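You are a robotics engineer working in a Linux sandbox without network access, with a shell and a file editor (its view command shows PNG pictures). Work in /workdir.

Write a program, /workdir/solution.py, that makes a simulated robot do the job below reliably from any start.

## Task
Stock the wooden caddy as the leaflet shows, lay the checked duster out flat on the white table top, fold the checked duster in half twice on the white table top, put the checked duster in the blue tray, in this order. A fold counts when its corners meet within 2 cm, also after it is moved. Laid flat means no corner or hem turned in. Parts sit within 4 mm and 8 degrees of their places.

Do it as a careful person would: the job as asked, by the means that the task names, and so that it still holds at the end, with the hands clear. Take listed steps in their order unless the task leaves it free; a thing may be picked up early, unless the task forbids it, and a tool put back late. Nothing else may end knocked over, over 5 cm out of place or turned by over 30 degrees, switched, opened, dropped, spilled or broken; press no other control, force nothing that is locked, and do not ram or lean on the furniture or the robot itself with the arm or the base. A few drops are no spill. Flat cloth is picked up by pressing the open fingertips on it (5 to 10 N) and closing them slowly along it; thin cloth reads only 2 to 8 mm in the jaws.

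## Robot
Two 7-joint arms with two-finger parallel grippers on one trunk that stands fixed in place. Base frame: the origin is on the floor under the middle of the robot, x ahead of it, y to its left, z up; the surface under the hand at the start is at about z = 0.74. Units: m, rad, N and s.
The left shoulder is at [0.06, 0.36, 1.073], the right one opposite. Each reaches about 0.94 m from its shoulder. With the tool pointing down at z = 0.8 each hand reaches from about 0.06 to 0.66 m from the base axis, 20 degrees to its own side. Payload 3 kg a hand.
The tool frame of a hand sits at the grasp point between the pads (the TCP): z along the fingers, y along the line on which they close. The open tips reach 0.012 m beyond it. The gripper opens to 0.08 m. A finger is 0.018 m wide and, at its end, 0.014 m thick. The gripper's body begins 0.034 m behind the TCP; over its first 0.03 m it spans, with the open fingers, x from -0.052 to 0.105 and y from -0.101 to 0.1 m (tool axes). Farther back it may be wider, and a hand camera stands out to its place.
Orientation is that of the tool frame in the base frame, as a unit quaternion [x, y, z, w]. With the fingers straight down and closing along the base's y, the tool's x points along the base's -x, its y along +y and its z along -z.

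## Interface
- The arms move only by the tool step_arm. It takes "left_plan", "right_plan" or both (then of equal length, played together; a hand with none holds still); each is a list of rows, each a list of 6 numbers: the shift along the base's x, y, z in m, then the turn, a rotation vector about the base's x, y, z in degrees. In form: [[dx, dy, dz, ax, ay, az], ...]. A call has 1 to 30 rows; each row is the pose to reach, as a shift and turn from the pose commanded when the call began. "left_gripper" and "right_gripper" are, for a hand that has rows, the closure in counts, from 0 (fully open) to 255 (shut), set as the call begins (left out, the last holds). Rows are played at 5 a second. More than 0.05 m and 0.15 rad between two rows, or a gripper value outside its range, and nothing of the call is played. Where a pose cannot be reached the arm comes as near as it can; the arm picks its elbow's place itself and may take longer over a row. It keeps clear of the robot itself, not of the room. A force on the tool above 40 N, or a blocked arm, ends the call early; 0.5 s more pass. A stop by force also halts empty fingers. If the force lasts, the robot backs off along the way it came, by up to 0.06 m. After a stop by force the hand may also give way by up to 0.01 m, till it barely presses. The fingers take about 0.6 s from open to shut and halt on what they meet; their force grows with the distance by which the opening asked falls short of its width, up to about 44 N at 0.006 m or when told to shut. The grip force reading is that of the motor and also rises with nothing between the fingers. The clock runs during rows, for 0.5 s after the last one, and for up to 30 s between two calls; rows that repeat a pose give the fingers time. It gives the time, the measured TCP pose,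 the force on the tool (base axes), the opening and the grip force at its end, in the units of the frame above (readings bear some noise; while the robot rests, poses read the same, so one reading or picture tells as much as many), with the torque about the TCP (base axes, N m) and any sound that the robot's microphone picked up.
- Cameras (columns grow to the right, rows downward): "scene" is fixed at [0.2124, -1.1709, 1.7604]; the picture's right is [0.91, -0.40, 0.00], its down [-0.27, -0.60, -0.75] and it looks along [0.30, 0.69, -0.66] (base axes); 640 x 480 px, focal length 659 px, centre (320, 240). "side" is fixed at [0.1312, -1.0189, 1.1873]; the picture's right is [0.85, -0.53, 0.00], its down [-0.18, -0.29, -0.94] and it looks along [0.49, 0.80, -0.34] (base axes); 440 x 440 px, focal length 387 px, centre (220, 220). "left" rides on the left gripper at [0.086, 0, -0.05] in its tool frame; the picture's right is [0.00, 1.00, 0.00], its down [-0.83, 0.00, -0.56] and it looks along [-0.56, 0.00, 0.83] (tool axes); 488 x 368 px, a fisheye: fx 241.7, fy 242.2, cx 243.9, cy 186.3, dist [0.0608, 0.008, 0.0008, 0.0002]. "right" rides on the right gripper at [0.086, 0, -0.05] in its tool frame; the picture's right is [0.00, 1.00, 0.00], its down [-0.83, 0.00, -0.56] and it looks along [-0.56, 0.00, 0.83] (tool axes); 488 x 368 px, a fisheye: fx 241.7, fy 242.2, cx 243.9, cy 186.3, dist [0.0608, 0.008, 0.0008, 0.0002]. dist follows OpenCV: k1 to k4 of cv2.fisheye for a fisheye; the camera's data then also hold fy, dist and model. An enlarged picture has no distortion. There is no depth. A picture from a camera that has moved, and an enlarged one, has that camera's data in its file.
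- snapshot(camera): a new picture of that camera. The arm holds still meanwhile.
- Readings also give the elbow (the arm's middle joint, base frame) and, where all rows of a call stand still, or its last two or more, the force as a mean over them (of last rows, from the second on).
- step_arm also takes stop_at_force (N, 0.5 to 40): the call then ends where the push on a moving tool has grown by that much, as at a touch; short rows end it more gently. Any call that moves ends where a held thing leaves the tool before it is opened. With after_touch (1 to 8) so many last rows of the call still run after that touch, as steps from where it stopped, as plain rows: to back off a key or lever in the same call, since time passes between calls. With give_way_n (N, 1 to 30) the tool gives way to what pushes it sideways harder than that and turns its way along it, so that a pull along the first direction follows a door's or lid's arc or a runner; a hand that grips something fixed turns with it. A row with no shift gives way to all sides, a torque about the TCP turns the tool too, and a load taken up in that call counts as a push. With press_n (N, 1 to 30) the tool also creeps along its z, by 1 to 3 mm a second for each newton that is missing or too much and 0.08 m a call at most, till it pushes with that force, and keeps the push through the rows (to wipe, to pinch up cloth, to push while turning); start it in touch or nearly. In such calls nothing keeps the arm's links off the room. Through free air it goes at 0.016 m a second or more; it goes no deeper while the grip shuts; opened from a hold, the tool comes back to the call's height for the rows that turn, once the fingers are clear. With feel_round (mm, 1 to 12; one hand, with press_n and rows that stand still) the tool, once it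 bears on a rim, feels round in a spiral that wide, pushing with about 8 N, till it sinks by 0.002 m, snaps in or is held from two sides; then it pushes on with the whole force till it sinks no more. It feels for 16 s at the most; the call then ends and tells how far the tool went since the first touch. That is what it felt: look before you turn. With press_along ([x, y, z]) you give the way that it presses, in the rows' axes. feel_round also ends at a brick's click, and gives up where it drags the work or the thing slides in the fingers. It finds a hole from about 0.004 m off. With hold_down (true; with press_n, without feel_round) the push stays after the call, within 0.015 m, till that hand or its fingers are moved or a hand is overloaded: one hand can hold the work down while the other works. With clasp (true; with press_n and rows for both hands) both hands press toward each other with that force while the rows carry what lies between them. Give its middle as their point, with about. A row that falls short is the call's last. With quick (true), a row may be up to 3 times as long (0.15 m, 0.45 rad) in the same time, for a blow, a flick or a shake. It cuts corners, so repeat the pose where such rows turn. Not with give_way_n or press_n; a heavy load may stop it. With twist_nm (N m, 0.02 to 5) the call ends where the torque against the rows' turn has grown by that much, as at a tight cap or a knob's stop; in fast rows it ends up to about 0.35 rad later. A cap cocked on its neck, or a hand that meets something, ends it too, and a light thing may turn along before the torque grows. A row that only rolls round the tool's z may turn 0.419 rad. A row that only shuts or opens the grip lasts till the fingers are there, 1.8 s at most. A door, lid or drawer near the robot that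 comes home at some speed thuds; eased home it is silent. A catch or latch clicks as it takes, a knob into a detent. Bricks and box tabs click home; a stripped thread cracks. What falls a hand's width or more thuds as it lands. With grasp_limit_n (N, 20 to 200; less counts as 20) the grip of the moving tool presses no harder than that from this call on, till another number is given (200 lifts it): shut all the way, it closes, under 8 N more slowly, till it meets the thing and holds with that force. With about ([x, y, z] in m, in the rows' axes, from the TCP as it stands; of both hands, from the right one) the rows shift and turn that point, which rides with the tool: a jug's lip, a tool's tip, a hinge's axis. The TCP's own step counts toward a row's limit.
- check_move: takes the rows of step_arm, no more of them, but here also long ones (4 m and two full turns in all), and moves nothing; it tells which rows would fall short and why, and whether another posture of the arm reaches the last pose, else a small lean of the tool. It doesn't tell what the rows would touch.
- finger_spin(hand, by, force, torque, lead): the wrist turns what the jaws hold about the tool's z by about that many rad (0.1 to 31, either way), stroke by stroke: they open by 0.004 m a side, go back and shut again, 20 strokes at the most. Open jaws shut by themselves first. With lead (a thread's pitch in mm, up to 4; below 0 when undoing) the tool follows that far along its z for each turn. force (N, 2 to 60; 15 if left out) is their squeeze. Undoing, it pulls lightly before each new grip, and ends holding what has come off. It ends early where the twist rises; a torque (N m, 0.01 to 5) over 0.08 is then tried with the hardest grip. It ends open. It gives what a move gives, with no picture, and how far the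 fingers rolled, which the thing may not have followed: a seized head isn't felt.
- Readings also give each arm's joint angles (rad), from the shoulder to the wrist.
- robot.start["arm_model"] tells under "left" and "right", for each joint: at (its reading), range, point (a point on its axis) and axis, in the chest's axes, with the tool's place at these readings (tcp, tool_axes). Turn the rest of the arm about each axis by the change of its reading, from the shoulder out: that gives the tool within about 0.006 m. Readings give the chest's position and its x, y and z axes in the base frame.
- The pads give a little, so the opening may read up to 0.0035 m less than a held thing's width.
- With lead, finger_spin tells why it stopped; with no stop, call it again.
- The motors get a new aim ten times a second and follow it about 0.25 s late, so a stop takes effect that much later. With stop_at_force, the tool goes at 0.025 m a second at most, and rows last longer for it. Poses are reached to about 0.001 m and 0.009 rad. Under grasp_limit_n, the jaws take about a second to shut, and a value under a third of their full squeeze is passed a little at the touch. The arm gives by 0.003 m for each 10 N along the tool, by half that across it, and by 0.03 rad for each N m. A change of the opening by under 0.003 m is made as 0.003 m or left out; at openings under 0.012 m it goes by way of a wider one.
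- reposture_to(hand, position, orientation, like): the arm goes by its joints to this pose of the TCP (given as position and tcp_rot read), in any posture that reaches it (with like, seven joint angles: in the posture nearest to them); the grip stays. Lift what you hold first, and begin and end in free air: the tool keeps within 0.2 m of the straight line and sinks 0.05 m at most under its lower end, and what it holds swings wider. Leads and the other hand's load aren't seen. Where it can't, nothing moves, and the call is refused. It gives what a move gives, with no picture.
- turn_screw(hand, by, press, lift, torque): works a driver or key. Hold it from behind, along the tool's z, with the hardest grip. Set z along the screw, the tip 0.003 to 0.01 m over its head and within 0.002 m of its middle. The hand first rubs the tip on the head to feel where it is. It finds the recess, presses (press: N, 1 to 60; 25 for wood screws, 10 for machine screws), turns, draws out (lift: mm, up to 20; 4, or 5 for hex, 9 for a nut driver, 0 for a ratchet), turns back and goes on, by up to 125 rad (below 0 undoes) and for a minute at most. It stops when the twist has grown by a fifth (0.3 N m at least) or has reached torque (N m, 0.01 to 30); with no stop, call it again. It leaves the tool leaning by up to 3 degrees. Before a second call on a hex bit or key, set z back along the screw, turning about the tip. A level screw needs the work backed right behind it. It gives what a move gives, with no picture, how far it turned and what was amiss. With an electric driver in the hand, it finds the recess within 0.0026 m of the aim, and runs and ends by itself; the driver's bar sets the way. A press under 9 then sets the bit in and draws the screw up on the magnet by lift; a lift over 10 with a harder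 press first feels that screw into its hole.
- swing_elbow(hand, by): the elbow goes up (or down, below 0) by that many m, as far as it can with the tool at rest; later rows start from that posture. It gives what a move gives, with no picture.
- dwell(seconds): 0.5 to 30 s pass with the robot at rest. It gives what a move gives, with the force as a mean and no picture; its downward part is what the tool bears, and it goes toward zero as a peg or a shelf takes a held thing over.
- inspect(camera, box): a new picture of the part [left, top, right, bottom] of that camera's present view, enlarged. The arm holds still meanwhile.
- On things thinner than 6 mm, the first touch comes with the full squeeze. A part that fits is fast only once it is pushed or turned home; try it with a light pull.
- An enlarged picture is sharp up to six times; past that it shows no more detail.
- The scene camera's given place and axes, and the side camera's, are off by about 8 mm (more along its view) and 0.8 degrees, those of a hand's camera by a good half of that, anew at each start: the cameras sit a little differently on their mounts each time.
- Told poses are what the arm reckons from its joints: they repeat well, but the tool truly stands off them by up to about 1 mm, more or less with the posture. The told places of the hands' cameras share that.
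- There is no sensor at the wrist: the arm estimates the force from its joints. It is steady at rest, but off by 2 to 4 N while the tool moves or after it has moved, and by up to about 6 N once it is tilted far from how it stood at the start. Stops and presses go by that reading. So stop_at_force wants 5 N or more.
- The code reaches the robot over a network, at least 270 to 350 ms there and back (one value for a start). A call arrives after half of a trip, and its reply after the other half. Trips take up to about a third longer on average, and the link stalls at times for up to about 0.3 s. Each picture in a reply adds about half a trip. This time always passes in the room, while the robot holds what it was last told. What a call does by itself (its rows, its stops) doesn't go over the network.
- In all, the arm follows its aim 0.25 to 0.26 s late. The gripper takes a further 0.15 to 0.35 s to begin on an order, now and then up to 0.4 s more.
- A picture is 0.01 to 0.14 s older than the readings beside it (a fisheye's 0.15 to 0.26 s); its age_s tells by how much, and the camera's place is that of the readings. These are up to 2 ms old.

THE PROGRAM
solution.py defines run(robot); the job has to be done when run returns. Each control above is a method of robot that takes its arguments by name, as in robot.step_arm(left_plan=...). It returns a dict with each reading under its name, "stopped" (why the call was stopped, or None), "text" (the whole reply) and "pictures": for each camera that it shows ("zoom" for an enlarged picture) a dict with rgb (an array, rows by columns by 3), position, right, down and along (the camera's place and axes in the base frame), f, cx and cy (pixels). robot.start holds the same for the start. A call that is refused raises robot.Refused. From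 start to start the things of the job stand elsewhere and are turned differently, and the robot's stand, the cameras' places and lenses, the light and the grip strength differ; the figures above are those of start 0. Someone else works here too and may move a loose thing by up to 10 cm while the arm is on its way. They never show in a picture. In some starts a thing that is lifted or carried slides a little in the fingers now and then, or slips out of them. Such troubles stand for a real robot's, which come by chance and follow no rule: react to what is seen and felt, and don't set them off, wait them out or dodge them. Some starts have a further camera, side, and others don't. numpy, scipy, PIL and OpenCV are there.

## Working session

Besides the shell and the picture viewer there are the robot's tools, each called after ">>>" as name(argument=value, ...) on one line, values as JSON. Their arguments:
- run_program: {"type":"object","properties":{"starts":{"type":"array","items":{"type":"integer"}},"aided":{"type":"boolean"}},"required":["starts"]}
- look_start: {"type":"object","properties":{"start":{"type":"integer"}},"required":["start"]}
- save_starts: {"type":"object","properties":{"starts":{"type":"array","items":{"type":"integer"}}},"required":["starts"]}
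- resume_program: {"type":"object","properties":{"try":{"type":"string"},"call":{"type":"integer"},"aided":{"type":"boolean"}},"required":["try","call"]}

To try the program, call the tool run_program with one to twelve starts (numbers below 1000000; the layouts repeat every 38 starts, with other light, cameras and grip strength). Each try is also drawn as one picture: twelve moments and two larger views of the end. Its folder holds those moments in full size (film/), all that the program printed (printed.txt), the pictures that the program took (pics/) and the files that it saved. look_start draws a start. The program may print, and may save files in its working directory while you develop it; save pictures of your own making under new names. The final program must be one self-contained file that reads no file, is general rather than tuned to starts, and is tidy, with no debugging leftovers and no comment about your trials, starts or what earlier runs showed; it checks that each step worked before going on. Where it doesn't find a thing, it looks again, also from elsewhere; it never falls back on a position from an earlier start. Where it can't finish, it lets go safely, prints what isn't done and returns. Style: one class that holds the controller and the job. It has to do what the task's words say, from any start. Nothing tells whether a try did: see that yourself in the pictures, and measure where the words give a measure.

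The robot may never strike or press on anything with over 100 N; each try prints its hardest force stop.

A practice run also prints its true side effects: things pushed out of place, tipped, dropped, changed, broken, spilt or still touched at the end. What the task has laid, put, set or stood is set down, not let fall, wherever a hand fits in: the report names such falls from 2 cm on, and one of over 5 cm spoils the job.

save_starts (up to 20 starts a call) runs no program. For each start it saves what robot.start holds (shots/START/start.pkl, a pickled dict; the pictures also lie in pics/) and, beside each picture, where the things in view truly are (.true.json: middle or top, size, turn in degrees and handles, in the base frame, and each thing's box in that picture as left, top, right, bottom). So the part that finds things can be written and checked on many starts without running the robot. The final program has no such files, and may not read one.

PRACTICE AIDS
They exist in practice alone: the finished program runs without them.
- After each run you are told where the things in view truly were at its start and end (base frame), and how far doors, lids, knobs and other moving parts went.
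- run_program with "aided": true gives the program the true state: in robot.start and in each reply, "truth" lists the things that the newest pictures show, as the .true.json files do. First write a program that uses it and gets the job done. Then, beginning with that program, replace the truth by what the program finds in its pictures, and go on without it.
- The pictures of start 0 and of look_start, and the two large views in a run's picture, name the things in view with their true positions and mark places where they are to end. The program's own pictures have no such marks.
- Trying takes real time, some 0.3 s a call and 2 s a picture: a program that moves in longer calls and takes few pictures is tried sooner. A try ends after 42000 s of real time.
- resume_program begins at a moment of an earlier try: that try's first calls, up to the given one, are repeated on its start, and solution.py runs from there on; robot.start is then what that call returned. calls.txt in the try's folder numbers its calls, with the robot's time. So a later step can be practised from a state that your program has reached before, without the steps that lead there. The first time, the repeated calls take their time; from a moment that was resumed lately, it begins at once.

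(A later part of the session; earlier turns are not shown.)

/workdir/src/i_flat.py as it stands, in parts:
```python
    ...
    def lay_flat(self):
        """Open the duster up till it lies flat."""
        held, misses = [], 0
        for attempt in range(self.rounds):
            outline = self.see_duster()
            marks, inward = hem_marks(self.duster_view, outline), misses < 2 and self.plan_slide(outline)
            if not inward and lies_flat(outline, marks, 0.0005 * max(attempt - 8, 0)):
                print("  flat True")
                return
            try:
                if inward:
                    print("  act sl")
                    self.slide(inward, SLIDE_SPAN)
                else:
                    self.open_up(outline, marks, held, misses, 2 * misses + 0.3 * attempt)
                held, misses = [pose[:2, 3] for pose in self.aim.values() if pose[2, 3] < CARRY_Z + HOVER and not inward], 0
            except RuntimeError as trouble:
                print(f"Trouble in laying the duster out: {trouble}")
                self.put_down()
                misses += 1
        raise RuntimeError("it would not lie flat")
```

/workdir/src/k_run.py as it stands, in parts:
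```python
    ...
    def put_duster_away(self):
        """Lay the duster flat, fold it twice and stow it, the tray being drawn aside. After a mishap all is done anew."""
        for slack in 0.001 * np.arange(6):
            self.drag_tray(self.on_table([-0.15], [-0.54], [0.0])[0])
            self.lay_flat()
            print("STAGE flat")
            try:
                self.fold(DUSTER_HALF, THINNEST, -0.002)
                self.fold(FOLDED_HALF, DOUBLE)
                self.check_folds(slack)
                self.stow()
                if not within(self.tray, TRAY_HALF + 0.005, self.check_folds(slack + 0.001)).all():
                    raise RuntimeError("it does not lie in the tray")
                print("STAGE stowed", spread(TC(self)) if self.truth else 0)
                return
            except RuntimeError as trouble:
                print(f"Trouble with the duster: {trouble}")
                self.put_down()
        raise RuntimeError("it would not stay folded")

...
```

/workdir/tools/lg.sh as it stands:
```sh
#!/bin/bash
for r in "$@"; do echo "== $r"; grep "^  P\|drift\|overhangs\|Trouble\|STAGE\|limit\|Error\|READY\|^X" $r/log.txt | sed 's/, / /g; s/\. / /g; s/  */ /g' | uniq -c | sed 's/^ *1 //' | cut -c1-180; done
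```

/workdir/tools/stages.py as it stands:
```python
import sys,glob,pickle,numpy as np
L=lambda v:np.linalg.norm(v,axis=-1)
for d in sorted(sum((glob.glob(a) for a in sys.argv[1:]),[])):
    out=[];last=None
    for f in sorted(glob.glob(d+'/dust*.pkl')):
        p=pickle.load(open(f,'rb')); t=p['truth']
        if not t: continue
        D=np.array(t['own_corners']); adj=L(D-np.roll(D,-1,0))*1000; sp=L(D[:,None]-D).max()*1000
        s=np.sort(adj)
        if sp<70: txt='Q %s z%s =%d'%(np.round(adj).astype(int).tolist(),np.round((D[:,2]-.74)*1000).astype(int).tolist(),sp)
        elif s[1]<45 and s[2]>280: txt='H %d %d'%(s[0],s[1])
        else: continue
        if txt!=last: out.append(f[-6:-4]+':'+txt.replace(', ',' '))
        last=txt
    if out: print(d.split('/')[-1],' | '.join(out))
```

>>> run_program(starts=[201,215,213,190,191,193,195,196,199,208,210,226], aided=true)

```text
start 201: the program ran to its end; ended at 1465 s after 666 calls; force stops 0; side effects: none; picture: runs/101_start201/film.png
truly, at the start (base frame, m): wooden caddy middle [0.779, 0.224, 0.78], turned -102.0 degrees; white sleeving spool middle [0.577, 0.057, 0.762], turned -6.0 degrees; red sleeving spool middle [0.61, 0.481, 0.762], turned -44.0 degrees; yellow sleeving spool middle [0.674, 0.006, 0.762], turned -72.0 degrees; green sleeving spool middle [0.654, 0.227, 0.762], turned 42.0 degrees; blue terminal pot middle [0.67, 0.367, 0.764], turned -173.0 degrees; red terminal pot middle [0.55, -0.035, 0.764], turned -30.0 degrees; yellow terminal pot middle [0.952, 0.383, 0.764], turned -26.0 degrees; amber tape roll middle [0.566, 0.387, 0.749], turned -111.0 degrees; amber tape roll middle [0.719, 0.479, 0.749], turned 133.0 degrees; amber tape roll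 middle [0.838, 0.441, 0.749], turned -42.0 degrees; checked duster middle [0.679, -0.175, 0.759], its own corners [[0.597, -0.076, 0.741], [0.677, -0.158, 0.741], [0.773, -0.209, 0.741], [0.633, -0.199, 0.756]], 21% lying open; white table top top [0.756, -0.18, 0.74], turned -101.0 degrees; tray top [0.546, -0.57, 0.744], turned -112.0 degrees
truly, at the end (base frame, m): wooden caddy middle [0.778, 0.221, 0.78], turned -101.0 degrees; white sleeving spool middle [0.833, 0.305, 0.78], turned 25.0 degrees; red sleeving spool middle [0.819, 0.244, 0.78], turned -66.0 degrees; yellow sleeving spool middle [0.807, 0.183, 0.78], turned -100.0 degrees; green sleeving spool middle [0.794, 0.122, 0.78], turned 23.0 degrees; blue terminal pot middle [0.77, 0.318, 0.77], turned 87.0 degrees; red terminal pot middle [0.759, 0.264, 0.77], turned 80.0 degrees; yellow terminal pot middle [0.748, 0.208, 0.77], turned 23.0 degrees; amber tape roll middle [0.729, 0.141, 0.767], turned -135.0 degrees; amber tape roll middle [0.729, 0.14, 0.786], turned 83.0 degrees; amber tape roll middle [0.73, 0.14, 0.805], turned -137.0 degrees; checked duster middle [0.548, -0.575, 0.748], its own corners [[0.438, -0.635, 0.747], [0.438, -0.63, 0.748], [0.441, -0.63, 0.75], [0.444, -0.635, 0.745]], 26% lying open; white table top top [0.756, -0.18, 0.74], turned -101.0 degrees; tray top [0.544, -0.571, 0.744], turned -113.0 degrees; blue tray middle [0.544, -0.571, 0.757], turned -113.0 degrees

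start 215: the program ran to its end; ended at 1730 s after 752 calls; force stops 0; side effects: none; picture: runs/101_start215/film.png
truly, at the start (base frame, m): wooden caddy middle [0.764, 0.286, 0.78], turned -102.0 degrees; white sleeving spool middle [0.666, 0.43, 0.762], turned -86.0 degrees; red sleeving spool middle [0.597, 0.498, 0.762], turned -122.0 degrees; yellow sleeving spool middle [0.583, -0.024, 0.762], turned -106.0 degrees; green sleeving spool middle [0.57, 0.089, 0.762], turned -25.0 degrees; blue terminal pot middle [0.86, 0.171, 0.764], turned 77.0 degrees; red terminal pot middle [0.51, 0.043, 0.764], turned -11.0 degrees; yellow terminal pot middle [0.536, 0.299, 0.764], turned 30.0 degrees; amber tape roll middle [0.57, 0.412, 0.749], turned -75.0 degrees; amber tape roll middle [0.627, 0.306, 0.749], turned -178.0 degrees; amber tape roll middle [0.801, 0.46, 0.749], turned 1.0 degrees; checked duster middle [0.567, -0.226, 0.768], its own corners [[0.545, -0.119, 0.745], [0.584, -0.207, 0.741], [0.616, -0.284, 0.744], [0.518, -0.203, 0.78]], 14% lying open; white table top top [0.705, -0.161, 0.74], turned -105.0 degrees; tray top [0.558, -0.495, 0.744], turned -134.0 degrees; blue tray middle [0.558, -0.495, 0.757], turned -134.0 degrees
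truly, at the end (base frame, m): wooden caddy middle [0.765, 0.283, 0.78], turned -107.0 degrees; white sleeving spool middle [0.825, 0.361, 0.78], turned -101.0 degrees; red sleeving spool middle [0.807, 0.302, 0.78], turned -85.0 degrees; yellow sleeving spool middle [0.79, 0.244, 0.78], turned -71.0 degrees; green sleeving spool middle [0.773, 0.185, 0.78], turned 1.0 degrees; blue terminal pot middle [0.765, 0.381, 0.77], turned -2.0 degrees; red terminal pot middle [0.748, 0.327, 0.77], turned 110.0 degrees; yellow terminal pot middle [0.732, 0.272, 0.77], turned -50.0 degrees; amber tape roll middle [0.71, 0.208, 0.786], turned 115.0 degrees; amber tape roll middle [0.708, 0.207, 0.767], turned -178.0 degrees; amber tape roll middle [0.801, 0.46, 0.749], turned 1.0 degrees; checked duster middle [0.457, -0.102, 0.734], its own corners [[0.412, 0.121, 0.678], [0.596, 0.073, 0.741], [0.495, -0.326, 0.741], [0.301, -0.27, 0.679]], 72% lying open; white table top top [0.705, -0.161, 0.74], turned -105.0 degrees; tray top [0.421, -0.65, 0.744], turned -105.0 degrees

start 213: the program ran to its end; ended at 1442 s after 690 calls; force stops 7, the hardest at 66 N; side effects: none; picture: runs/101_start213/film.png
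truly, at the start (base frame, m): wooden caddy middle [0.681, 0.187, 0.78], turned 78.0 degrees; white sleeving spool middle [0.525, -0.052, 0.762], turned 163.0 degrees; red sleeving spool middle [0.483, 0.314, 0.762], turned 28.0 degrees; yellow sleeving spool middle [0.409, 0.045, 0.762], turned 73.0 degrees; green sleeving spool middle [0.527, 0.501, 0.762], turned 160.0 degrees; blue terminal pot middle [0.427, 0.181, 0.764], turned -21.0 degrees; red terminal pot middle [0.532, 0.025, 0.764], turned 123.0 degrees; yellow terminal pot middle [0.603, 0.436, 0.764], turned 53.0 degrees; amber tape roll middle [0.436, 0.447, 0.749], turned -86.0 degrees; amber tape roll middle [0.729, 0.46, 0.749], turned 176.0 degrees; amber tape roll middle [0.404, 0.358, 0.749], turned 58.0 degrees; checked duster middle [0.612, -0.214, 0.765], its own corners [[0.499, -0.144, 0.745], [0.589, -0.208, 0.741], [0.748, -0.229, 0.742], [0.554, -0.255, 0.747]], 17% lying open; white table top top [0.641, -0.15, 0.74], turned -97.0 degrees; tray top [0.452, -0.569, 0.744], turned -72.0 degrees
truly, at the end (base frame, m): wooden caddy middle [0.68, 0.185, 0.78], turned 78.0 degrees; white sleeving spool middle [0.626, 0.101, 0.78], turned -177.0 degrees; red sleeving spool middle [0.639, 0.162, 0.78], turned 18.0 degrees; yellow sleeving spool middle [0.652, 0.224, 0.78], turned 102.0 degrees; green sleeving spool middle [0.663, 0.282, 0.78], turned 129.0 degrees; blue terminal pot middle [0.689, 0.087, 0.77], turned -121.0 degrees; red terminal pot middle [0.699, 0.143, 0.77], turned 43.0 degrees; yellow terminal pot middle [0.712, 0.197, 0.77], turned -97.0 degrees; amber tape roll middle [0.728, 0.265, 0.786], turned -106.0 degrees; amber tape roll middle [0.728, 0.263, 0.805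], turned 156.0 degrees; amber tape roll middle [0.728, 0.265, 0.767], turned 49.0 degrees; checked duster middle [0.415, -0.24, 0.74], its own corners [[0.638, -0.119, 0.743], [0.37, 0.007, 0.741], [0.245, -0.365, 0.668], [0.435, -0.453, 0.743]], 91% lying open; white table top top [0.641, -0.15, 0.74], turned -97.0 degrees; tray top [0.45, -0.572, 0.744], turned -72.0 degrees; blue tray middle [0.45, -0.572, 0.757], turned -72.0 degrees

start 190: the program ran to its end; ended at 1500 s after 639 calls; force stops 0; side effects: none; picture: runs/101_start190/film.png
truly, at the start (base frame, m): wooden caddy middle [0.66, 0.216, 0.78], turned -86.0 degrees; white sleeving spool middle [0.523, 0.24, 0.762], turned -17.0 degrees; red sleeving spool middle [0.424, 0.304, 0.762], turned -158.0 degrees; yellow sleeving spool middle [0.492, 0.041, 0.762], turned -63.0 degrees; green sleeving spool middle [0.713, 0.41, 0.762], turned 6.0 degrees; blue terminal pot middle [0.446, 0.237, 0.764], turned -117.0 degrees; red terminal pot middle [0.526, 0.165, 0.764], turned -179.0 degrees; yellow terminal pot middle [0.65, 0.507, 0.764], turned 78.0 degrees; amber tape roll middle [0.53, 0.38, 0.749], turned -110.0 degrees; amber tape roll middle [0.468, 0.496, 0.749], turned 65.0 degrees; amber tape roll middle [0.574, 0.499, 0.749], turned 162.0 degrees; checked duster middle [0.627, -0.164, 0.765], its own corners [[0.549, -0.064, 0.743], [0.617, -0.151, 0.741], [0.72, -0.239, 0.741], [0.623, -0.098, 0.775]], 17% lying open; white table top top [0.723, -0.097, 0.74], turned -88.0 degrees; tray top [0.619, -0.489, 0.744], turned -104.0 degrees; blue tray middle [0.619, -0.489, 0.757], turned -104.0 degrees
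truly, at the end (base frame, m): wooden caddy middle [0.663, 0.212, 0.78], turned -90.0 degrees; white sleeving spool middle [0.698, 0.304, 0.78], turned -12.0 degrees; red sleeving spool middle [0.698, 0.242, 0.78], turned -162.0 degrees; yellow sleeving spool middle [0.698, 0.181, 0.78], turned -107.0 degrees; green sleeving spool middle [0.698, 0.12, 0.78], turned -27.0 degrees; blue terminal pot middle [0.635, 0.304, 0.77], turned -107.0 degrees; red terminal pot middle [0.636, 0.248, 0.77], turned 171.0 degrees; yellow terminal pot middle [0.635, 0.193, 0.77], turned -13.0 degrees; amber tape roll middle [0.63, 0.124, 0.767], turned -130.0 degrees; amber tape roll middle [0.63, 0.123, 0.786], turned -55.0 degrees; amber tape roll middle [0.631, 0.122, 0.805], turned 122.0 degrees; checked duster middle [0.682, -0.069, 0.745], its own corners [[0.736, -0.13, 0.746], [0.549, -0.167, 0.742], [0.534, -0.186, 0.745], [0.747, -0.166, 0.746]], 41% lying open; white table top top [0.723, -0.097, 0.74], turned -88.0 degrees; tray top [0.6, -0.644, 0.744], turned -87.0 degrees

start 191: the program ran to its end; ended at 1908 s after 872 calls; force stops 78, the hardest at 328 N; side effects: none; picture: runs/101_start191/film.png
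truly, at the start (base frame, m): wooden caddy middle [0.748, 0.236, 0.78], turned 76.0 degrees; white sleeving spool middle [0.554, 0.506, 0.762], turned 127.0 degrees; red sleeving spool middle [0.744, 0.442, 0.762], turned -60.0 degrees; yellow sleeving spool middle [0.618, 0.288, 0.762], turned -131.0 degrees; green sleeving spool middle [0.652, 0.484, 0.762], turned 44.0 degrees; blue terminal pot middle [0.59, 0.214, 0.764], turned 10.0 degrees; red terminal pot middle [0.598, 0.036, 0.764], turned -86.0 degrees; yellow terminal pot middle [0.877, 0.49, 0.764], turned 155.0 degrees; amber tape roll middle [0.519, 0.108, 0.749], turned -40.0 degrees; amber tape roll middle [0.583, 0.406, 0.749], turned 106.0 degrees; amber tape roll middle [0.875, 0.399, 0.749], turned 94.0 degrees; checked duster middle [0.687, -0.141, 0.766], its own corners [[0.574, -0.076, 0.741], [0.688, -0.132, 0.741], [0.79, -0.191, 0.741], [0.66, -0.113, 0.805]], 17% lying open; white table top top [0.73, -0.124, 0.74], turned -100.0 degrees; tray top [0.639, -0.534, 0.744], turned -87.0 degrees; blue tray middle [0.639, -0.534, 0.757], turned -87.0 degrees
truly, at the end (base frame, m): wooden caddy middle [0.748, 0.236, 0.78], turned 76.0 degrees; white sleeving spool middle [0.69, 0.156, 0.78], turned -3.0 degrees; red sleeving spool middle [0.706, 0.214, 0.78], turned -69.0 degrees; yellow sleeving spool middle [0.721, 0.275, 0.78], turned -131.0 degrees; green sleeving spool middle [0.736, 0.336, 0.78], turned -126.0 degrees; blue terminal pot middle [0.59, 0.214, 0.764], turned 10.0 degrees; red terminal pot middle [0.839, -0.009, 0.758], turned -27.0 degrees; yellow terminal pot middle [0.877, 0.49, 0.764], turned 155.0 degrees; amber tape roll middle [0.519, 0.108, 0.749], turned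 -40.0 degrees; amber tape roll middle [0.583, 0.406, 0.749], turned 106.0 degrees; amber tape roll middle [0.875, 0.399, 0.749], turned 94.0 degrees; checked duster middle [0.646, -0.064, 0.743], its own corners [[0.796, -0.267, 0.741], [0.486, -0.246, 0.741], [0.507, 0.153, 0.758], [0.672, -0.031, 0.742]], 84% lying open; white table top top [0.73, -0.124, 0.74], turned -100.0 degrees; tray top [0.521, -0.478, 0.744], turned -99.0 degrees

start 193: the program ran to its end; ended at 1625 s after 700 calls; force stops 0; side effects: none; picture: runs/101_start193/film.png
truly, at the start (base frame, m): wooden caddy middle [0.77, 0.295, 0.78], turned -77.0 degrees; white sleeving spool middle [0.597, 0.316, 0.762], turned 39.0 degrees; red sleeving spool middle [0.595, 0.246, 0.762], turned -169.0 degrees; yellow sleeving spool middle [0.52, 0.25, 0.762], turned -145.0 degrees; green sleeving spool middle [0.514, 0.089, 0.762], turned 141.0 degrees; blue terminal pot middle [0.473, 0.459, 0.764], turned -149.0 degrees; red terminal pot middle [0.566, 0.536, 0.764], turned -137.0 degrees; yellow terminal pot middle [0.776, 0.52, 0.764], turned -85.0 degrees; amber tape roll middle [0.511, 0.367, 0.749], turned 25.0 degrees; amber tape roll middle [0.706, 0.097, 0.749], turned -170.0 degrees; amber tape roll middle [0.599, 0.428, 0.749], turned -87.0 degrees; checked duster middle [0.78, -0.117, 0.768], its own corners [[0.665, -0.076, 0.752], [0.767, -0.114, 0.741], [0.893, -0.146, 0.741], [0.738, -0.144, 0.782]], 15% lying open; white table top top [0.8, -0.071, 0.74], turned -86.0 degrees; tray top [0.686, -0.467, 0.744], turned -56.0 degrees; blue tray middle [0.686, -0.467, 0.757], turned -56.0 degrees
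truly, at the end (base frame, m): wooden caddy middle [0.773, 0.292, 0.78], turned -78.0 degrees; white sleeving spool middle [0.789, 0.389, 0.78], turned 47.0 degrees; red sleeving spool middle [0.802, 0.329, 0.78], turned -159.0 degrees; yellow sleeving spool middle [0.815, 0.269, 0.78], turned -76.0 degrees; green sleeving spool middle [0.827, 0.21, 0.78], turned 160.0 degrees; blue terminal pot middle [0.726, 0.376, 0.77], turned 111.0 degrees; red terminal pot middle [0.737, 0.322, 0.77], turned 112.0 degrees; yellow terminal pot middle [0.75, 0.268, 0.77], turned -126.0 degrees; amber tape roll middle [0.762, 0.198, 0.786], turned 35.0 degrees; amber tape roll middle [0.761, 0.198, 0.767], turned -160.0 degrees; amber tape roll middle [0.762, 0.198, 0.805], turned -107.0 degrees; checked duster middle [0.554, -0.169, 0.734], its own corners [[0.683, -0.369, 0.741], [0.463, -0.377, 0.678], [0.439, 0.028, 0.678], [0.654, 0.045, 0.741]], 77% lying open; white table top top [0.8, -0.071, 0.74], turned -86.0 degrees; tray top [0.685, -0.619, 0.744], turned -86.0 degrees

start 195: the program ran to its end; ended at 1296 s after 570 calls; force stops 0; side effects: none; picture: runs/101_start195/film.png
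truly, at the start (base frame, m): wooden caddy middle [0.595, 0.379, 0.78], turned -82.0 degrees; white sleeving spool middle [0.334, 0.58, 0.762], turned -145.0 degrees; red sleeving spool middle [0.449, 0.473, 0.762], turned 17.0 degrees; yellow sleeving spool middle [0.45, 0.156, 0.762], turned 157.0 degrees; green sleeving spool middle [0.614, 0.159, 0.762], turned -115.0 degrees; blue terminal pot middle [0.708, 0.396, 0.764], turned 133.0 degrees; red terminal pot middle [0.387, 0.356, 0.764], turned -95.0 degrees; yellow terminal pot middle [0.577, 0.635, 0.764], turned -25.0 degrees; amber tape roll middle [0.343, 0.494, 0.749], turned 33.0 degrees; amber tape roll middle [0.439, 0.281, 0.749], turned -18.0 degrees; amber tape roll middle [0.466, 0.561, 0.749], turned -126.0 degrees; checked duster middle [0.554, -0.072, 0.763], its own corners [[0.478, 0.021, 0.748], [0.55, -0.04, 0.741], [0.649, -0.096, 0.741], [0.51, -0.114, 0.748]], 18% lying open; white table top top [0.704, -0.002, 0.74], turned -83.0 degrees; tray top [0.678, -0.403, 0.744], turned -59.0 degrees; caddy leaflet middle [0.858, 0.432, 0.873], turned -81.0 degrees
truly, at the end (base frame, m): wooden caddy middle [0.598, 0.375, 0.78], turned -87.0 degrees; white sleeving spool middle [0.629, 0.469, 0.78], turned -171.0 degrees; red sleeving spool middle [0.632, 0.408, 0.78], turned 2.0 degrees; yellow sleeving spool middle [0.635, 0.347, 0.78], turned 122.0 degrees; green sleeving spool middle [0.639, 0.286, 0.78], turned -120.0 degrees; blue terminal pot middle [0.566, 0.466, 0.77], turned 124.0 degrees; red terminal pot middle [0.568, 0.411, 0.77], turned -95.0 degrees; yellow terminal pot middle [0.572, 0.355, 0.77], turned -158.0 degrees; amber tape roll middle [0.57, 0.286, 0.786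], turned 13.0 degrees; amber tape roll middle [0.571, 0.287, 0.767], turned -18.0 degrees; amber tape roll middle [0.572, 0.287, 0.805], turned -156.0 degrees; checked duster middle [0.678, -0.401, 0.748], its own corners [[0.656, -0.526, 0.754], [0.657, -0.526, 0.747], [0.662, -0.523, 0.745], [0.656, -0.516, 0.755]], 26% lying open; white table top top [0.704, -0.002, 0.74], turned -83.0 degrees; tray top [0.675, -0.402, 0.744], turned -60.0 degrees

start 196: the program ran to its end; ended at 1756 s after 751 calls; force stops 1, the hardest at 51 N; side effects: none; picture: runs/101_start196/film.png
truly, at the start (base frame, m): wooden caddy middle [0.797, 0.242, 0.78], turned -114.0 degrees; white sleeving spool middle [0.643, 0.431, 0.762], turned 37.0 degrees; red sleeving spool middle [0.745, 0.462, 0.762], turned 94.0 degrees; yellow sleeving spool middle [0.65, 0.327, 0.762], turned 153.0 degrees; green sleeving spool middle [0.518, 0.115, 0.762], turned -50.0 degrees; blue terminal pot middle [0.597, 0.028, 0.764], turned -111.0 degrees; red terminal pot middle [0.58, 0.345, 0.764], turned 80.0 degrees; yellow terminal pot middle [0.594, 0.519, 0.764], turned 92.0 degrees; amber tape roll middle [0.663, 0.513, 0.749], turned -104.0 degrees; amber tape roll middle [0.524, 0.45, 0.749], turned 89.0 degrees; amber tape roll middle [0.869, 0.447, 0.749], turned -120.0 degrees; checked duster middle [0.609, -0.221, 0.764], its own corners [[0.525, -0.134, 0.748], [0.611, -0.207, 0.741], [0.711, -0.264, 0.741], [0.538, -0.256, 0.741]], 19% lying open; white table top top [0.724, -0.159, 0.74], turned -101.0 degrees; tray top [0.526, -0.473, 0.744], turned -91.0 degrees
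truly, at the end (base frame, m): wooden caddy middle [0.797, 0.242, 0.78], turned -114.0 degrees; white sleeving spool middle [0.643, 0.431, 0.762], turned 37.0 degrees; red sleeving spool middle [0.808, 0.446, 0.761], turned 74.0 degrees; yellow sleeving spool middle [0.817, 0.199, 0.78], turned 93.0 degrees; green sleeving spool middle [0.792, 0.142, 0.78], turned -59.0 degrees; blue terminal pot middle [0.773, -0.009, 0.764], turned -116.0 degrees; red terminal pot middle [0.58, 0.345, 0.764], turned 80.0 degrees; yellow terminal pot middle [0.594, 0.519, 0.764], turned 92.0 degrees; amber tape roll middle [0.663, 0.513, 0.749], turned -104.0 degrees; amber tape roll middle [0.524, 0.45, 0.749], turned 89.0 degrees; amber tape roll middle [0.869, 0.447, 0.749], turned -120.0 degrees; checked duster middle [0.545, -0.237, 0.741], its own corners [[0.658, -0.47, 0.741], [0.35, -0.407, 0.741], [0.429, -0.003, 0.747], [0.74, -0.064, 0.741]], 100% lying open; white table top top [0.724, -0.159, 0.74], turned -101.0 degrees; tray top [0.469, -0.659, 0.744], turned -101.0 degrees

start 199: the program ran to its end; ended at 1754 s after 779 calls; force stops 1, the hardest at 52 N; side effects: none; picture: runs/101_start199/film.png
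truly, at the start (base frame, m): wooden caddy middle [0.754, 0.421, 0.78], turned -100.0 degrees; white sleeving spool middle [0.493, 0.24, 0.762], turned 59.0 degrees; red sleeving spool middle [0.796, 0.601, 0.762], turned -95.0 degrees; yellow sleeving spool middle [0.563, 0.366, 0.762], turned -11.0 degrees; green sleeving spool middle [0.821, 0.662, 0.762], turned 83.0 degrees; blue terminal pot middle [0.582, 0.149, 0.764], turned -54.0 degrees; red terminal pot middle [0.607, 0.231, 0.764], turned -29.0 degrees; yellow terminal pot middle [0.646, 0.518, 0.764], turned -71.0 degrees; amber tape roll middle [0.547, 0.494, 0.749], turned 128.0 degrees; amber tape roll middle [0.699, 0.629, 0.749], turned 83.0 degrees; amber tape roll middle [0.559, 0.646, 0.749], turned 144.0 degrees; checked duster middle [0.671, -0.024, 0.767], its own corners [[0.57, 0.008, 0.741], [0.669, -0.025, 0.741], [0.791, -0.048, 0.741], [0.625, -0.053, 0.761]], 16% lying open; white table top top [0.734, 0.011, 0.74], turned -100.0 degrees; tray top [0.637, -0.398, 0.744], turned -128.0 degrees
truly, at the end (base frame, m): wooden caddy middle [0.756, 0.411, 0.78], turned -116.0 degrees; white sleeving spool middle [0.828, 0.478, 0.78], turned 73.0 degrees; red sleeving spool middle [0.801, 0.423, 0.78], turned -121.0 degrees; yellow sleeving spool middle [0.774, 0.368, 0.78], turned -27.0 degrees; green sleeving spool middle [0.747, 0.313, 0.78], turned -144.0 degrees; blue terminal pot middle [0.772, 0.507, 0.77], turned 66.0 degrees; red terminal pot middle [0.748, 0.457, 0.77], turned 1.0 degrees; yellow terminal pot middle [0.723, 0.407, 0.77], turned -150.0 degrees; amber tape roll middle [0.688, 0.347, 0.767], turned 108.0 degrees; amber tape roll middle [0.688, 0.345, 0.805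], turned 23.0 degrees; amber tape roll middle [0.688, 0.345, 0.786], turned 64.0 degrees; checked duster middle [0.477, -0.005, 0.734], its own corners [[0.659, 0.177, 0.741], [0.391, 0.206, 0.693], [0.343, -0.19, 0.678], [0.593, -0.232, 0.744]], 83% lying open; white table top top [0.734, 0.011, 0.74], turned -100.0 degrees; tray top [0.5, -0.498, 0.744], turned -100.0 degrees

start 208: the program ran to its end; ended at 1184 s after 547 calls; force stops 6, the hardest at 54 N; side effects: none; picture: runs/101_start208/film.png
truly, at the start (base frame, m): wooden caddy middle [0.582, 0.304, 0.78], turned 89.0 degrees; white sleeving spool middle [0.368, 0.628, 0.762], turned -47.0 degrees; red sleeving spool middle [0.334, 0.444, 0.762], turned -61.0 degrees; yellow sleeving spool middle [0.372, 0.305, 0.762], turned -100.0 degrees; green sleeving spool middle [0.465, 0.138, 0.762], turned -118.0 degrees; blue terminal pot middle [0.375, 0.108, 0.764], turned 85.0 degrees; red terminal pot middle [0.437, 0.559, 0.764], turned 45.0 degrees; yellow terminal pot middle [0.535, 0.51, 0.764], turned -145.0 degrees; amber tape roll middle [0.338, 0.54, 0.749], turned -116.0 degrees; amber tape roll middle [0.446, 0.431, 0.749], turned 103.0 degrees; amber tape roll middle [0.562, 0.613, 0.749], turned -94.0 degrees; checked duster middle [0.598, 0.062, 0.766], its own corners [[0.503, 0.1, 0.747], [0.591, 0.065, 0.741], [0.72, 0.07, 0.741], [0.574, -0.033, 0.742]], 19% lying open; white table top top [0.669, 0.032, 0.74], turned -86.0 degrees; tray top [0.629, -0.36, 0.744], turned -100.0 degrees; caddy leaflet middle [0.829, 0.429, 0.873], turned -92.0 degrees; blue tray middle [0.629, -0.36, 0.757], turned -100.0 degrees
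truly, at the end (base frame, m): wooden caddy middle [0.584, 0.302, 0.78], turned 88.0 degrees; white sleeving spool middle [0.546, 0.21, 0.78], turned -78.0 degrees; red sleeving spool middle [0.549, 0.272, 0.78], turned -72.0 degrees; yellow sleeving spool middle [0.551, 0.334, 0.78], turned -71.0 degrees; green sleeving spool middle [0.552, 0.395, 0.78], turned -79.0 degrees; blue terminal pot middle [0.608, 0.208, 0.77], turned 115.0 degrees; red terminal pot middle [0.611, 0.264, 0.77], turned 4.0 degrees; yellow terminal pot middle [0.613, 0.32, 0.77], turned 64.0 degrees; amber tape roll middle [0.618, 0.39, 0.786], turned -155.0 degrees; amber tape roll middle [0.619, 0.39, 0.767], turned 94.0 degrees; amber tape roll middle [0.619, 0.389, 0.805], turned -115.0 degrees; checked duster middle [0.557, -0.126, 0.744], its own corners [[0.762, -0.261, 0.741], [0.759, 0.023, 0.743], [0.346, 0.018, 0.741], [0.386, -0.296, 0.742]], 85% lying open; white table top top [0.669, 0.032, 0.74], turned -86.0 degrees; tray top [0.631, -0.36, 0.744], turned -99.0 degrees; blue tray middle [0.631, -0.36, 0.757], turned -99.0 degrees

start 210: the program ran to its end; ended at 1753 s after 740 calls; force stops 1, the hardest at 76 N; side effects: none; picture: runs/101_start210/film.png
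truly, at the start (base frame, m): wooden caddy middle [0.609, 0.328, 0.78], turned -82.0 degrees; white sleeving spool middle [0.353, 0.588, 0.762], turned -102.0 degrees; red sleeving spool middle [0.316, 0.334, 0.762], turned -40.0 degrees; yellow sleeving spool middle [0.381, 0.405, 0.762], turned -83.0 degrees; green sleeving spool middle [0.478, 0.266, 0.762], turned -59.0 degrees; blue terminal pot middle [0.569, 0.145, 0.764], turned -135.0 degrees; red terminal pot middle [0.498, 0.508, 0.764], turned 35.0 degrees; yellow terminal pot middle [0.647, 0.573, 0.764], turned 140.0 degrees; amber tape roll middle [0.466, 0.42, 0.749], turned -86.0 degrees; amber tape roll middle [0.396, 0.147, 0.749], turned 26.0 degrees; amber tape roll middle [0.486, 0.582, 0.749], turned 87.0 degrees; checked duster middle [0.544, -0.079, 0.766], its own corners [[0.456, -0.014, 0.741], [0.537, -0.074, 0.741], [0.644, -0.141, 0.743], [0.486, -0.14, 0.745]], 19% lying open; white table top top [0.669, -0.027, 0.74], turned -87.0 degrees; tray top [0.543, -0.353, 0.744], turned -76.0 degrees; caddy leaflet middle [0.844, 0.382, 0.873], turned -87.0 degrees
truly, at the end (base frame, m): wooden caddy middle [0.61, 0.329, 0.78], turned -83.0 degrees; white sleeving spool middle [0.634, 0.425, 0.78], turned -122.0 degrees; red sleeving spool middle [0.641, 0.365, 0.78], turned -70.0 degrees; yellow sleeving spool middle [0.65, 0.303, 0.78], turned -154.0 degrees; green sleeving spool middle [0.658, 0.242, 0.78], turned -59.0 degrees; blue terminal pot middle [0.571, 0.418, 0.77], turned 155.0 degrees; red terminal pot middle [0.578, 0.362, 0.77], turned 25.0 degrees; yellow terminal pot middle [0.585, 0.307, 0.77], turned 89.0 degrees; amber tape roll middle [0.591, 0.237, 0.786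], turned -96.0 degrees; amber tape roll middle [0.591, 0.238, 0.767], turned 46.0 degrees; amber tape roll middle [0.59, 0.238, 0.805], turned 47.0 degrees; checked duster middle [0.422, -0.116, 0.737], its own corners [[0.328, -0.269, 0.73], [0.567, -0.226, 0.741], [0.56, 0.093, 0.741], [0.296, 0.063, 0.684]], 70% lying open; white table top top [0.669, -0.027, 0.74], turned -87.0 degrees; tray top [0.547, -0.353, 0.744], turned -76.0 degrees; blue tray middle [0.547, -0.353, 0.757], turned -76.0 degrees

start 226: the program ran to its end; ended at 1771 s after 845 calls; force stops 1, the hardest at 40 N; side effects: none; picture: runs/101_start226/film.png
truly, at the start (base frame, m): wooden caddy middle [0.525, 0.586, 0.78], turned -80.0 degrees; white sleeving spool middle [0.29, 0.568, 0.762], turned 12.0 degrees; red sleeving spool middle [0.62, 0.653, 0.762], turned 105.0 degrees; yellow sleeving spool middle [0.464, 0.368, 0.762], turned -92.0 degrees; green sleeving spool middle [0.565, 0.361, 0.762], turned 143.0 degrees; blue terminal pot middle [0.326, 0.468, 0.764], turned 124.0 degrees; red terminal pot middle [0.374, 0.572, 0.764], turned 175.0 degrees; yellow terminal pot middle [0.34, 0.633, 0.764], turned 173.0 degrees; amber tape roll middle [0.294, 0.713, 0.749], turned 153.0 degrees; amber tape roll middle [0.474, 0.279, 0.749], turned 67.0 degrees; amber tape roll middle [0.429, 0.752, 0.749], turned -175.0 degrees; checked duster middle [0.538, 0.12, 0.77], its own corners [[0.413, 0.137, 0.745], [0.528, 0.116, 0.741], [0.637, 0.132, 0.741], [0.482, 0.077, 0.741]], 17% lying open; white table top top [0.664, 0.178, 0.74], turned -78.0 degrees; tray top [0.62, -0.164, 0.744], turned -104.0 degrees; blue tray middle [0.62, -0.164, 0.757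], turned -104.0 degrees
truly, at the end (base frame, m): wooden caddy middle [0.528, 0.584, 0.78], turned -80.0 degrees; white sleeving spool middle [0.547, 0.681, 0.78], turned -27.0 degrees; red sleeving spool middle [0.559, 0.62, 0.78], turned 67.0 degrees; yellow sleeving spool middle [0.569, 0.559, 0.78], turned -133.0 degrees; green sleeving spool middle [0.579, 0.498, 0.78], turned 143.0 degrees; blue terminal pot middle [0.484, 0.67, 0.77], turned 174.0 degrees; red terminal pot middle [0.495, 0.615, 0.77], turned 165.0 degrees; yellow terminal pot middle [0.504, 0.56, 0.77], turned 164.0 degrees; amber tape roll middle [0.513, 0.49, 0.786], turned 99.0 degrees; amber tape roll middle [0.513, 0.49, 0.767], turned 122.0 degrees; amber tape roll middle [0.513, 0.49, 0.805], turned 145.0 degrees; checked duster middle [0.623, -0.163, 0.748], its own corners [[0.534, -0.248, 0.75], [0.53, -0.243, 0.745], [0.522, -0.236, 0.745], [0.522, -0.237, 0.747]], 27% lying open; white table top top [0.664, 0.178, 0.74], turned -78.0 degrees; tray top [0.619, -0.162, 0.744], turned -103.0 degrees
```

```bash
cd /workdir; for s in 190 191 193 195 196 199 201 208 210 213 215 226; do echo "== $s"; grep "^Trouble\|^STAGE\|^RuntimeError\|Error" runs/101_start$s/log.txt | sed 's/; the commanded pose is now the measured one//; s/Trouble in laying the duster out/TL/; s/Trouble with the/T/' | cut -c1-130 | uniq -c | head -16; done
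```

```text
== 190
      1 STAGE stocked 189
      1 STAGE flat
      1 T duster: its corners are not where they belong
== 191
      1 T green spool: the fingers met something on the way down
      1 T yellow pot: stopped (left hand): the force on the tool passed its limit at 72 N (the readings are from after the stop)
      1 T yellow pot: stopped (left hand): the force on the tool passed its limit at 46 N (the readings are from after the stop)
      1 T yellow pot: stopped (left hand): the force on the tool passed its limit at 42 N (the readings are from after the stop)
      1 T yellow pot: stopped (left hand): the force on the tool passed its limit at 40 N (the readings are from after the stop)
      2 T yellow pot: stopped (left hand): the force on the tool passed its limit at 48 N (the readings are from after the stop)
      2 T yellow pot: stopped (left hand): the force on the tool passed its limit at 46 N (the readings are from after the stop)
      2 T yellow pot: stopped (left hand): the force on the tool passed its limit at 44 N (the readings are from after the stop)
      1 T yellow pot: stopped (left hand): the force on the tool passed its limit at 40 N (the readings are from after the stop)
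      1 T yellow pot: stopped (left hand): the force on the tool passed its limit at 48 N (the readings are from after the stop)
      1 STAGE stock FAILED the yellow pot: it kept going astray
      1 Trouble bare ['left']
      1 TL: stopped in row 5 (left hand): the force on the tool passed its limit at 40 N (the readings are from after the stop)
      1 TL: a pose was out of reach
      1 TL: it is not in the fingers
      1 TL: stopped in row 2 (right hand): the force on the tool passed its limit at 55 N (the readings are from after the stop)
== 193
      1 STAGE stocked 193
== 195
      1 STAGE stocked 182
      1 STAGE flat
      3 Trouble slide stopped
      1 STAGE stowed 0.014177446878757839
      1 STAGE home 0.013601470508735456
== 196
      1 T red spool: stopped in row 5 (left hand): the held thing left the tool
      1 STAGE stock FAILED the red spool: no hand can get at it
      3 Trouble slide stopped
      1 STAGE flat
      2 Trouble slide stopped
      1 T duster: stopped in row 3 (right hand): the force on the tool passed its limit at 51 N (the readings are from after the stop)
      1 STAGE flat
      2 Trouble slide stopped
      1 T duster: its corners are not where they belong
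      9 Trouble slide stopped
      1 STAGE flat
      1 T duster: its corners are not where they belong
      1 Trouble slide stopped
== 199
      1 T yellow pot: it would not go into its seat
      1 STAGE stocked 231
      1 STAGE flat
      5 Trouble slide stopped
      1 T duster: it would not lie along the table's edge
      1 STAGE flat
      1 Trouble hook missed
      1 T duster: its layers lie askew
== 201
      1 T red spool: the fingers did not close on it
      1 T yellow pot: stopped in row 5 (left hand): the held thing left the tool
      1 T yellow pot: the arms have no free way
      1 STAGE stocked 264
      1 STAGE flat
      1 STAGE stowed 0.008185352771872456
      1 STAGE home 0.008366600265340763
== 208
      1 STAGE stocked 181
      3 Trouble slide stopped
      1 STAGE flat
      1 T duster: stopped in row 3 (right hand): the force on the tool passed its limit at 51 N (the readings are from after the stop)
      1 STAGE flat
      1 T duster: stopped in row 3 (right hand): the force on the tool passed its limit at 52 N (the readings are from after the stop)
      1 STAGE flat
      1 T duster: stopped in row 3 (right hand): the force on the tool passed its limit at 41 N (the readings are from after the stop)
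      1 STAGE flat
      1 T duster: stopped in row 3 (right hand): the force on the tool passed its limit at 53 N (the readings are from after the stop)
      1 STAGE flat
      1 T duster: stopped in row 3 (right hand): the force on the tool passed its limit at 54 N (the readings are from after the stop)
      1 STAGE flat
      1 T duster: stopped in row 3 (right hand): the force on the tool passed its limit at 52 N (the readings are from after the stop)
      1     raise RuntimeError("it would not stay folded")
      1 RuntimeError: it would not stay folded
== 210
      1 STAGE stocked 180
      1 TL: stopped in row 3 (right hand): the force on the tool passed its limit at 76 N (the readings are from after the stop)
      1 Trouble bare ['right']
      3 Trouble slide stopped
      1 TL: it is not in the fingers
      1     raise RuntimeError("it would not lie flat")
      1 RuntimeError: it would not lie flat
== 213
      1 STAGE stocked 189
      1 Trouble slide stopped
      1 TL: stopped in row 2 (right hand): the force on the tool passed its limit at 60 N (the readings are from after the stop)
      1 TL: stopped in row 1 (right hand): the force on the tool passed its limit at 60 N (the readings are from after the stop)
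      1 TL: stopped in row 3 (right hand): the force on the tool passed its limit at 60 N (the readings are from after the stop)
      1 TL: stopped in row 3 (right hand): the force on the tool passed its limit at 52 N (the readings are from after the stop)
      1 TL: stopped in row 2 (right hand): the force on the tool passed its limit at 66 N (the readings are from after the stop)
      1 TL: stopped in row 3 (right hand): the force on the tool passed its limit at 59 N (the readings are from after the stop)
     12 Trouble slide stopped
      1 TL: stopped in row 3 (right hand): the force on the tool passed its limit at 41 N (the readings are from after the stop)
      4 Trouble slide stopped
      1     raise RuntimeError("it would not lie flat")
      1 RuntimeError: it would not lie flat
== 215
      1 STAGE stock FAILED the amber tape roll: no hand can get at it
      1 STAGE flat
      1 T duster: its corners are not where they belong
      6 Trouble slide stopped
== 226
      1 T amber tape roll: stopped in row 5 (left hand): the held thing left the tool
      1 STAGE stocked 196
      1 STAGE flat
      7 Trouble slide stopped
      1 T duster: it would not lie along the table's edge
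      1 STAGE flat
      7 Trouble slide stopped
      1 T duster: it would not lie along the table's edge
      1 STAGE flat
      6 Trouble slide stopped
      1 T duster: it would not lie along the table's edge
      1 STAGE flat
      1 Trouble slide stopped
      1 STAGE stowed 0.01811077027627485
      1 STAGE home 0.01769180601295415
```

```bash
cd /workdir && grep -n "force" runs/101_start191/log.txt | grep -v "stop_at_force $" | grep -v "grown\|touch" | cut -c1-230 | head -12; python3 tools/stages.py "runs/101*" | sed 's/\[[^]]*\]//g; s/  z / /g' | cut -c1-330
```

```text
46:#45 76.8/93 step  l n7 p[0.6523, 0.4838, 0.7952] f[0.9, -1.3, 0.2] w0.0549  stop_at_force stopped in row 4 (left hand): the force on the tool changed by as much as was asked; the commanded pose now lies on the row's line, as fa
55:#51 84.0/100 repo  l n0 p[0.6735, 0.4789, 0.9487] f[2.4, -0.2, -0.3] w0.0801 dq 0.44 stopped (left hand): the force on the tool passed its limit at 40 N (the readings are from after the stop); the commanded pose is now the meas
56:#52 86.0/102 repo  l n0 p[0.6301, 0.4837, 0.933] f[1.3, -5.7, 1.8] w0.0801 dq 0.38 stopped (left hand): the force on the tool passed its limit at 40 N (the readings are from after the stop); the commanded pose is now the measur
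69:#64 109.6/125 repo  l n0 p[0.6835, 0.4792, 1.039] f[-2.6, -9.4, -1.2] w0.0801 dq 0.07 stopped (left hand): the force on the tool passed its limit at 150 N (the readings are from after the stop); the commanded pose is now the me
72:#65 115.6/137 repo  l n0 p[0.6887, 0.4775, 1.0213] f[-0.9, -5.1, -2.5] w0.0801 dq 0.57 stopped (left hand): the force on the tool passed its limit at 40 N (the readings are from after the stop); the commanded pose is now the me
73:#66 117.3/139 repo  l n0 p[0.6744, 0.4786, 0.9971] f[-2.1, -5.9, 1.4] w0.0801 dq 0.65 stopped (left hand): the force on the tool passed its limit at 40 N (the readings are from after the stop); the commanded pose is now the mea
101:#90 164.6/193 step  l n4 p[0.5417, -0.2775, 0.773] f[0.9, -2.4, 1.5] w0.043  stop_at_force stopped in row 4 (left hand): the force on the tool changed by as much as was asked; the commanded pose now lies on the row's line, as 
205:#174 307.4/344 repo  l n0 p[0.6841, 0.4787, 1.0395] f[-0.3, -2.4, -0.7] w0.0437 dq 0.07 stopped (left hand): the force on the tool passed its limit at 151 N (the readings are from after the stop); the commanded pose is now the
218:#183 326.7/367 repo  l n0 p[0.8709, 0.4602, 0.8793] f[0.6, -3.0, 0.6] w0.0549 dq 0.12 stopped (left hand): the force on the tool passed its limit at 72 N (the readings are from after the stop); the commanded pose is now the me
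219:Trouble with the yellow pot: stopped (left hand): the force on the tool passed its limit at 72 N (the readings are from after the stop); the commanded pose is now the measured one
225:#188 334.3/375 repo  l n0 p[0.7694, 0.4649, 1.0144] f[-0.1, -0.5, -0.5] w0.0798 dq 1.35 stopped (left hand): the force on the tool passed its limit at 40 N (the readings are from after the stop); the commanded pose is now the 
232:#195 345.2/385 repo  l n0 p[0.684, 0.4787, 1.0396] f[-0.1, -5.3, -1.3] w0.0798 dq 0.07 stopped (left hand): the force on the tool passed its limit at 152 N (the readings are from after the stop); the commanded pose is now the 
101_start190 15:H 6 13 | 17:Q =14 | 19:Q =11 | 22:Q =33 | 23:Q =55 | 26:H 35 41
101_start195 14:H 6 16 | 15:H 5 15 | 18:H 6 14 | 19:Q =16 | 21:Q =14 | 23:Q =14
101_start199 18:H 3 5 | 19:H 4 4 | 20:H 3 4 | 21:H 4 19 | 22:H 3 9 | 23:Q =29
101_start201 16:H 5 10 | 17:H 6 10 | 19:Q =7 | 21:Q =9 | 23:Q =8
101_start226 37:H 5 8 | 38:H 4 7 | 39:Q =17 | 41:Q =15 | 42:Q =14 | 44:Q =18
```

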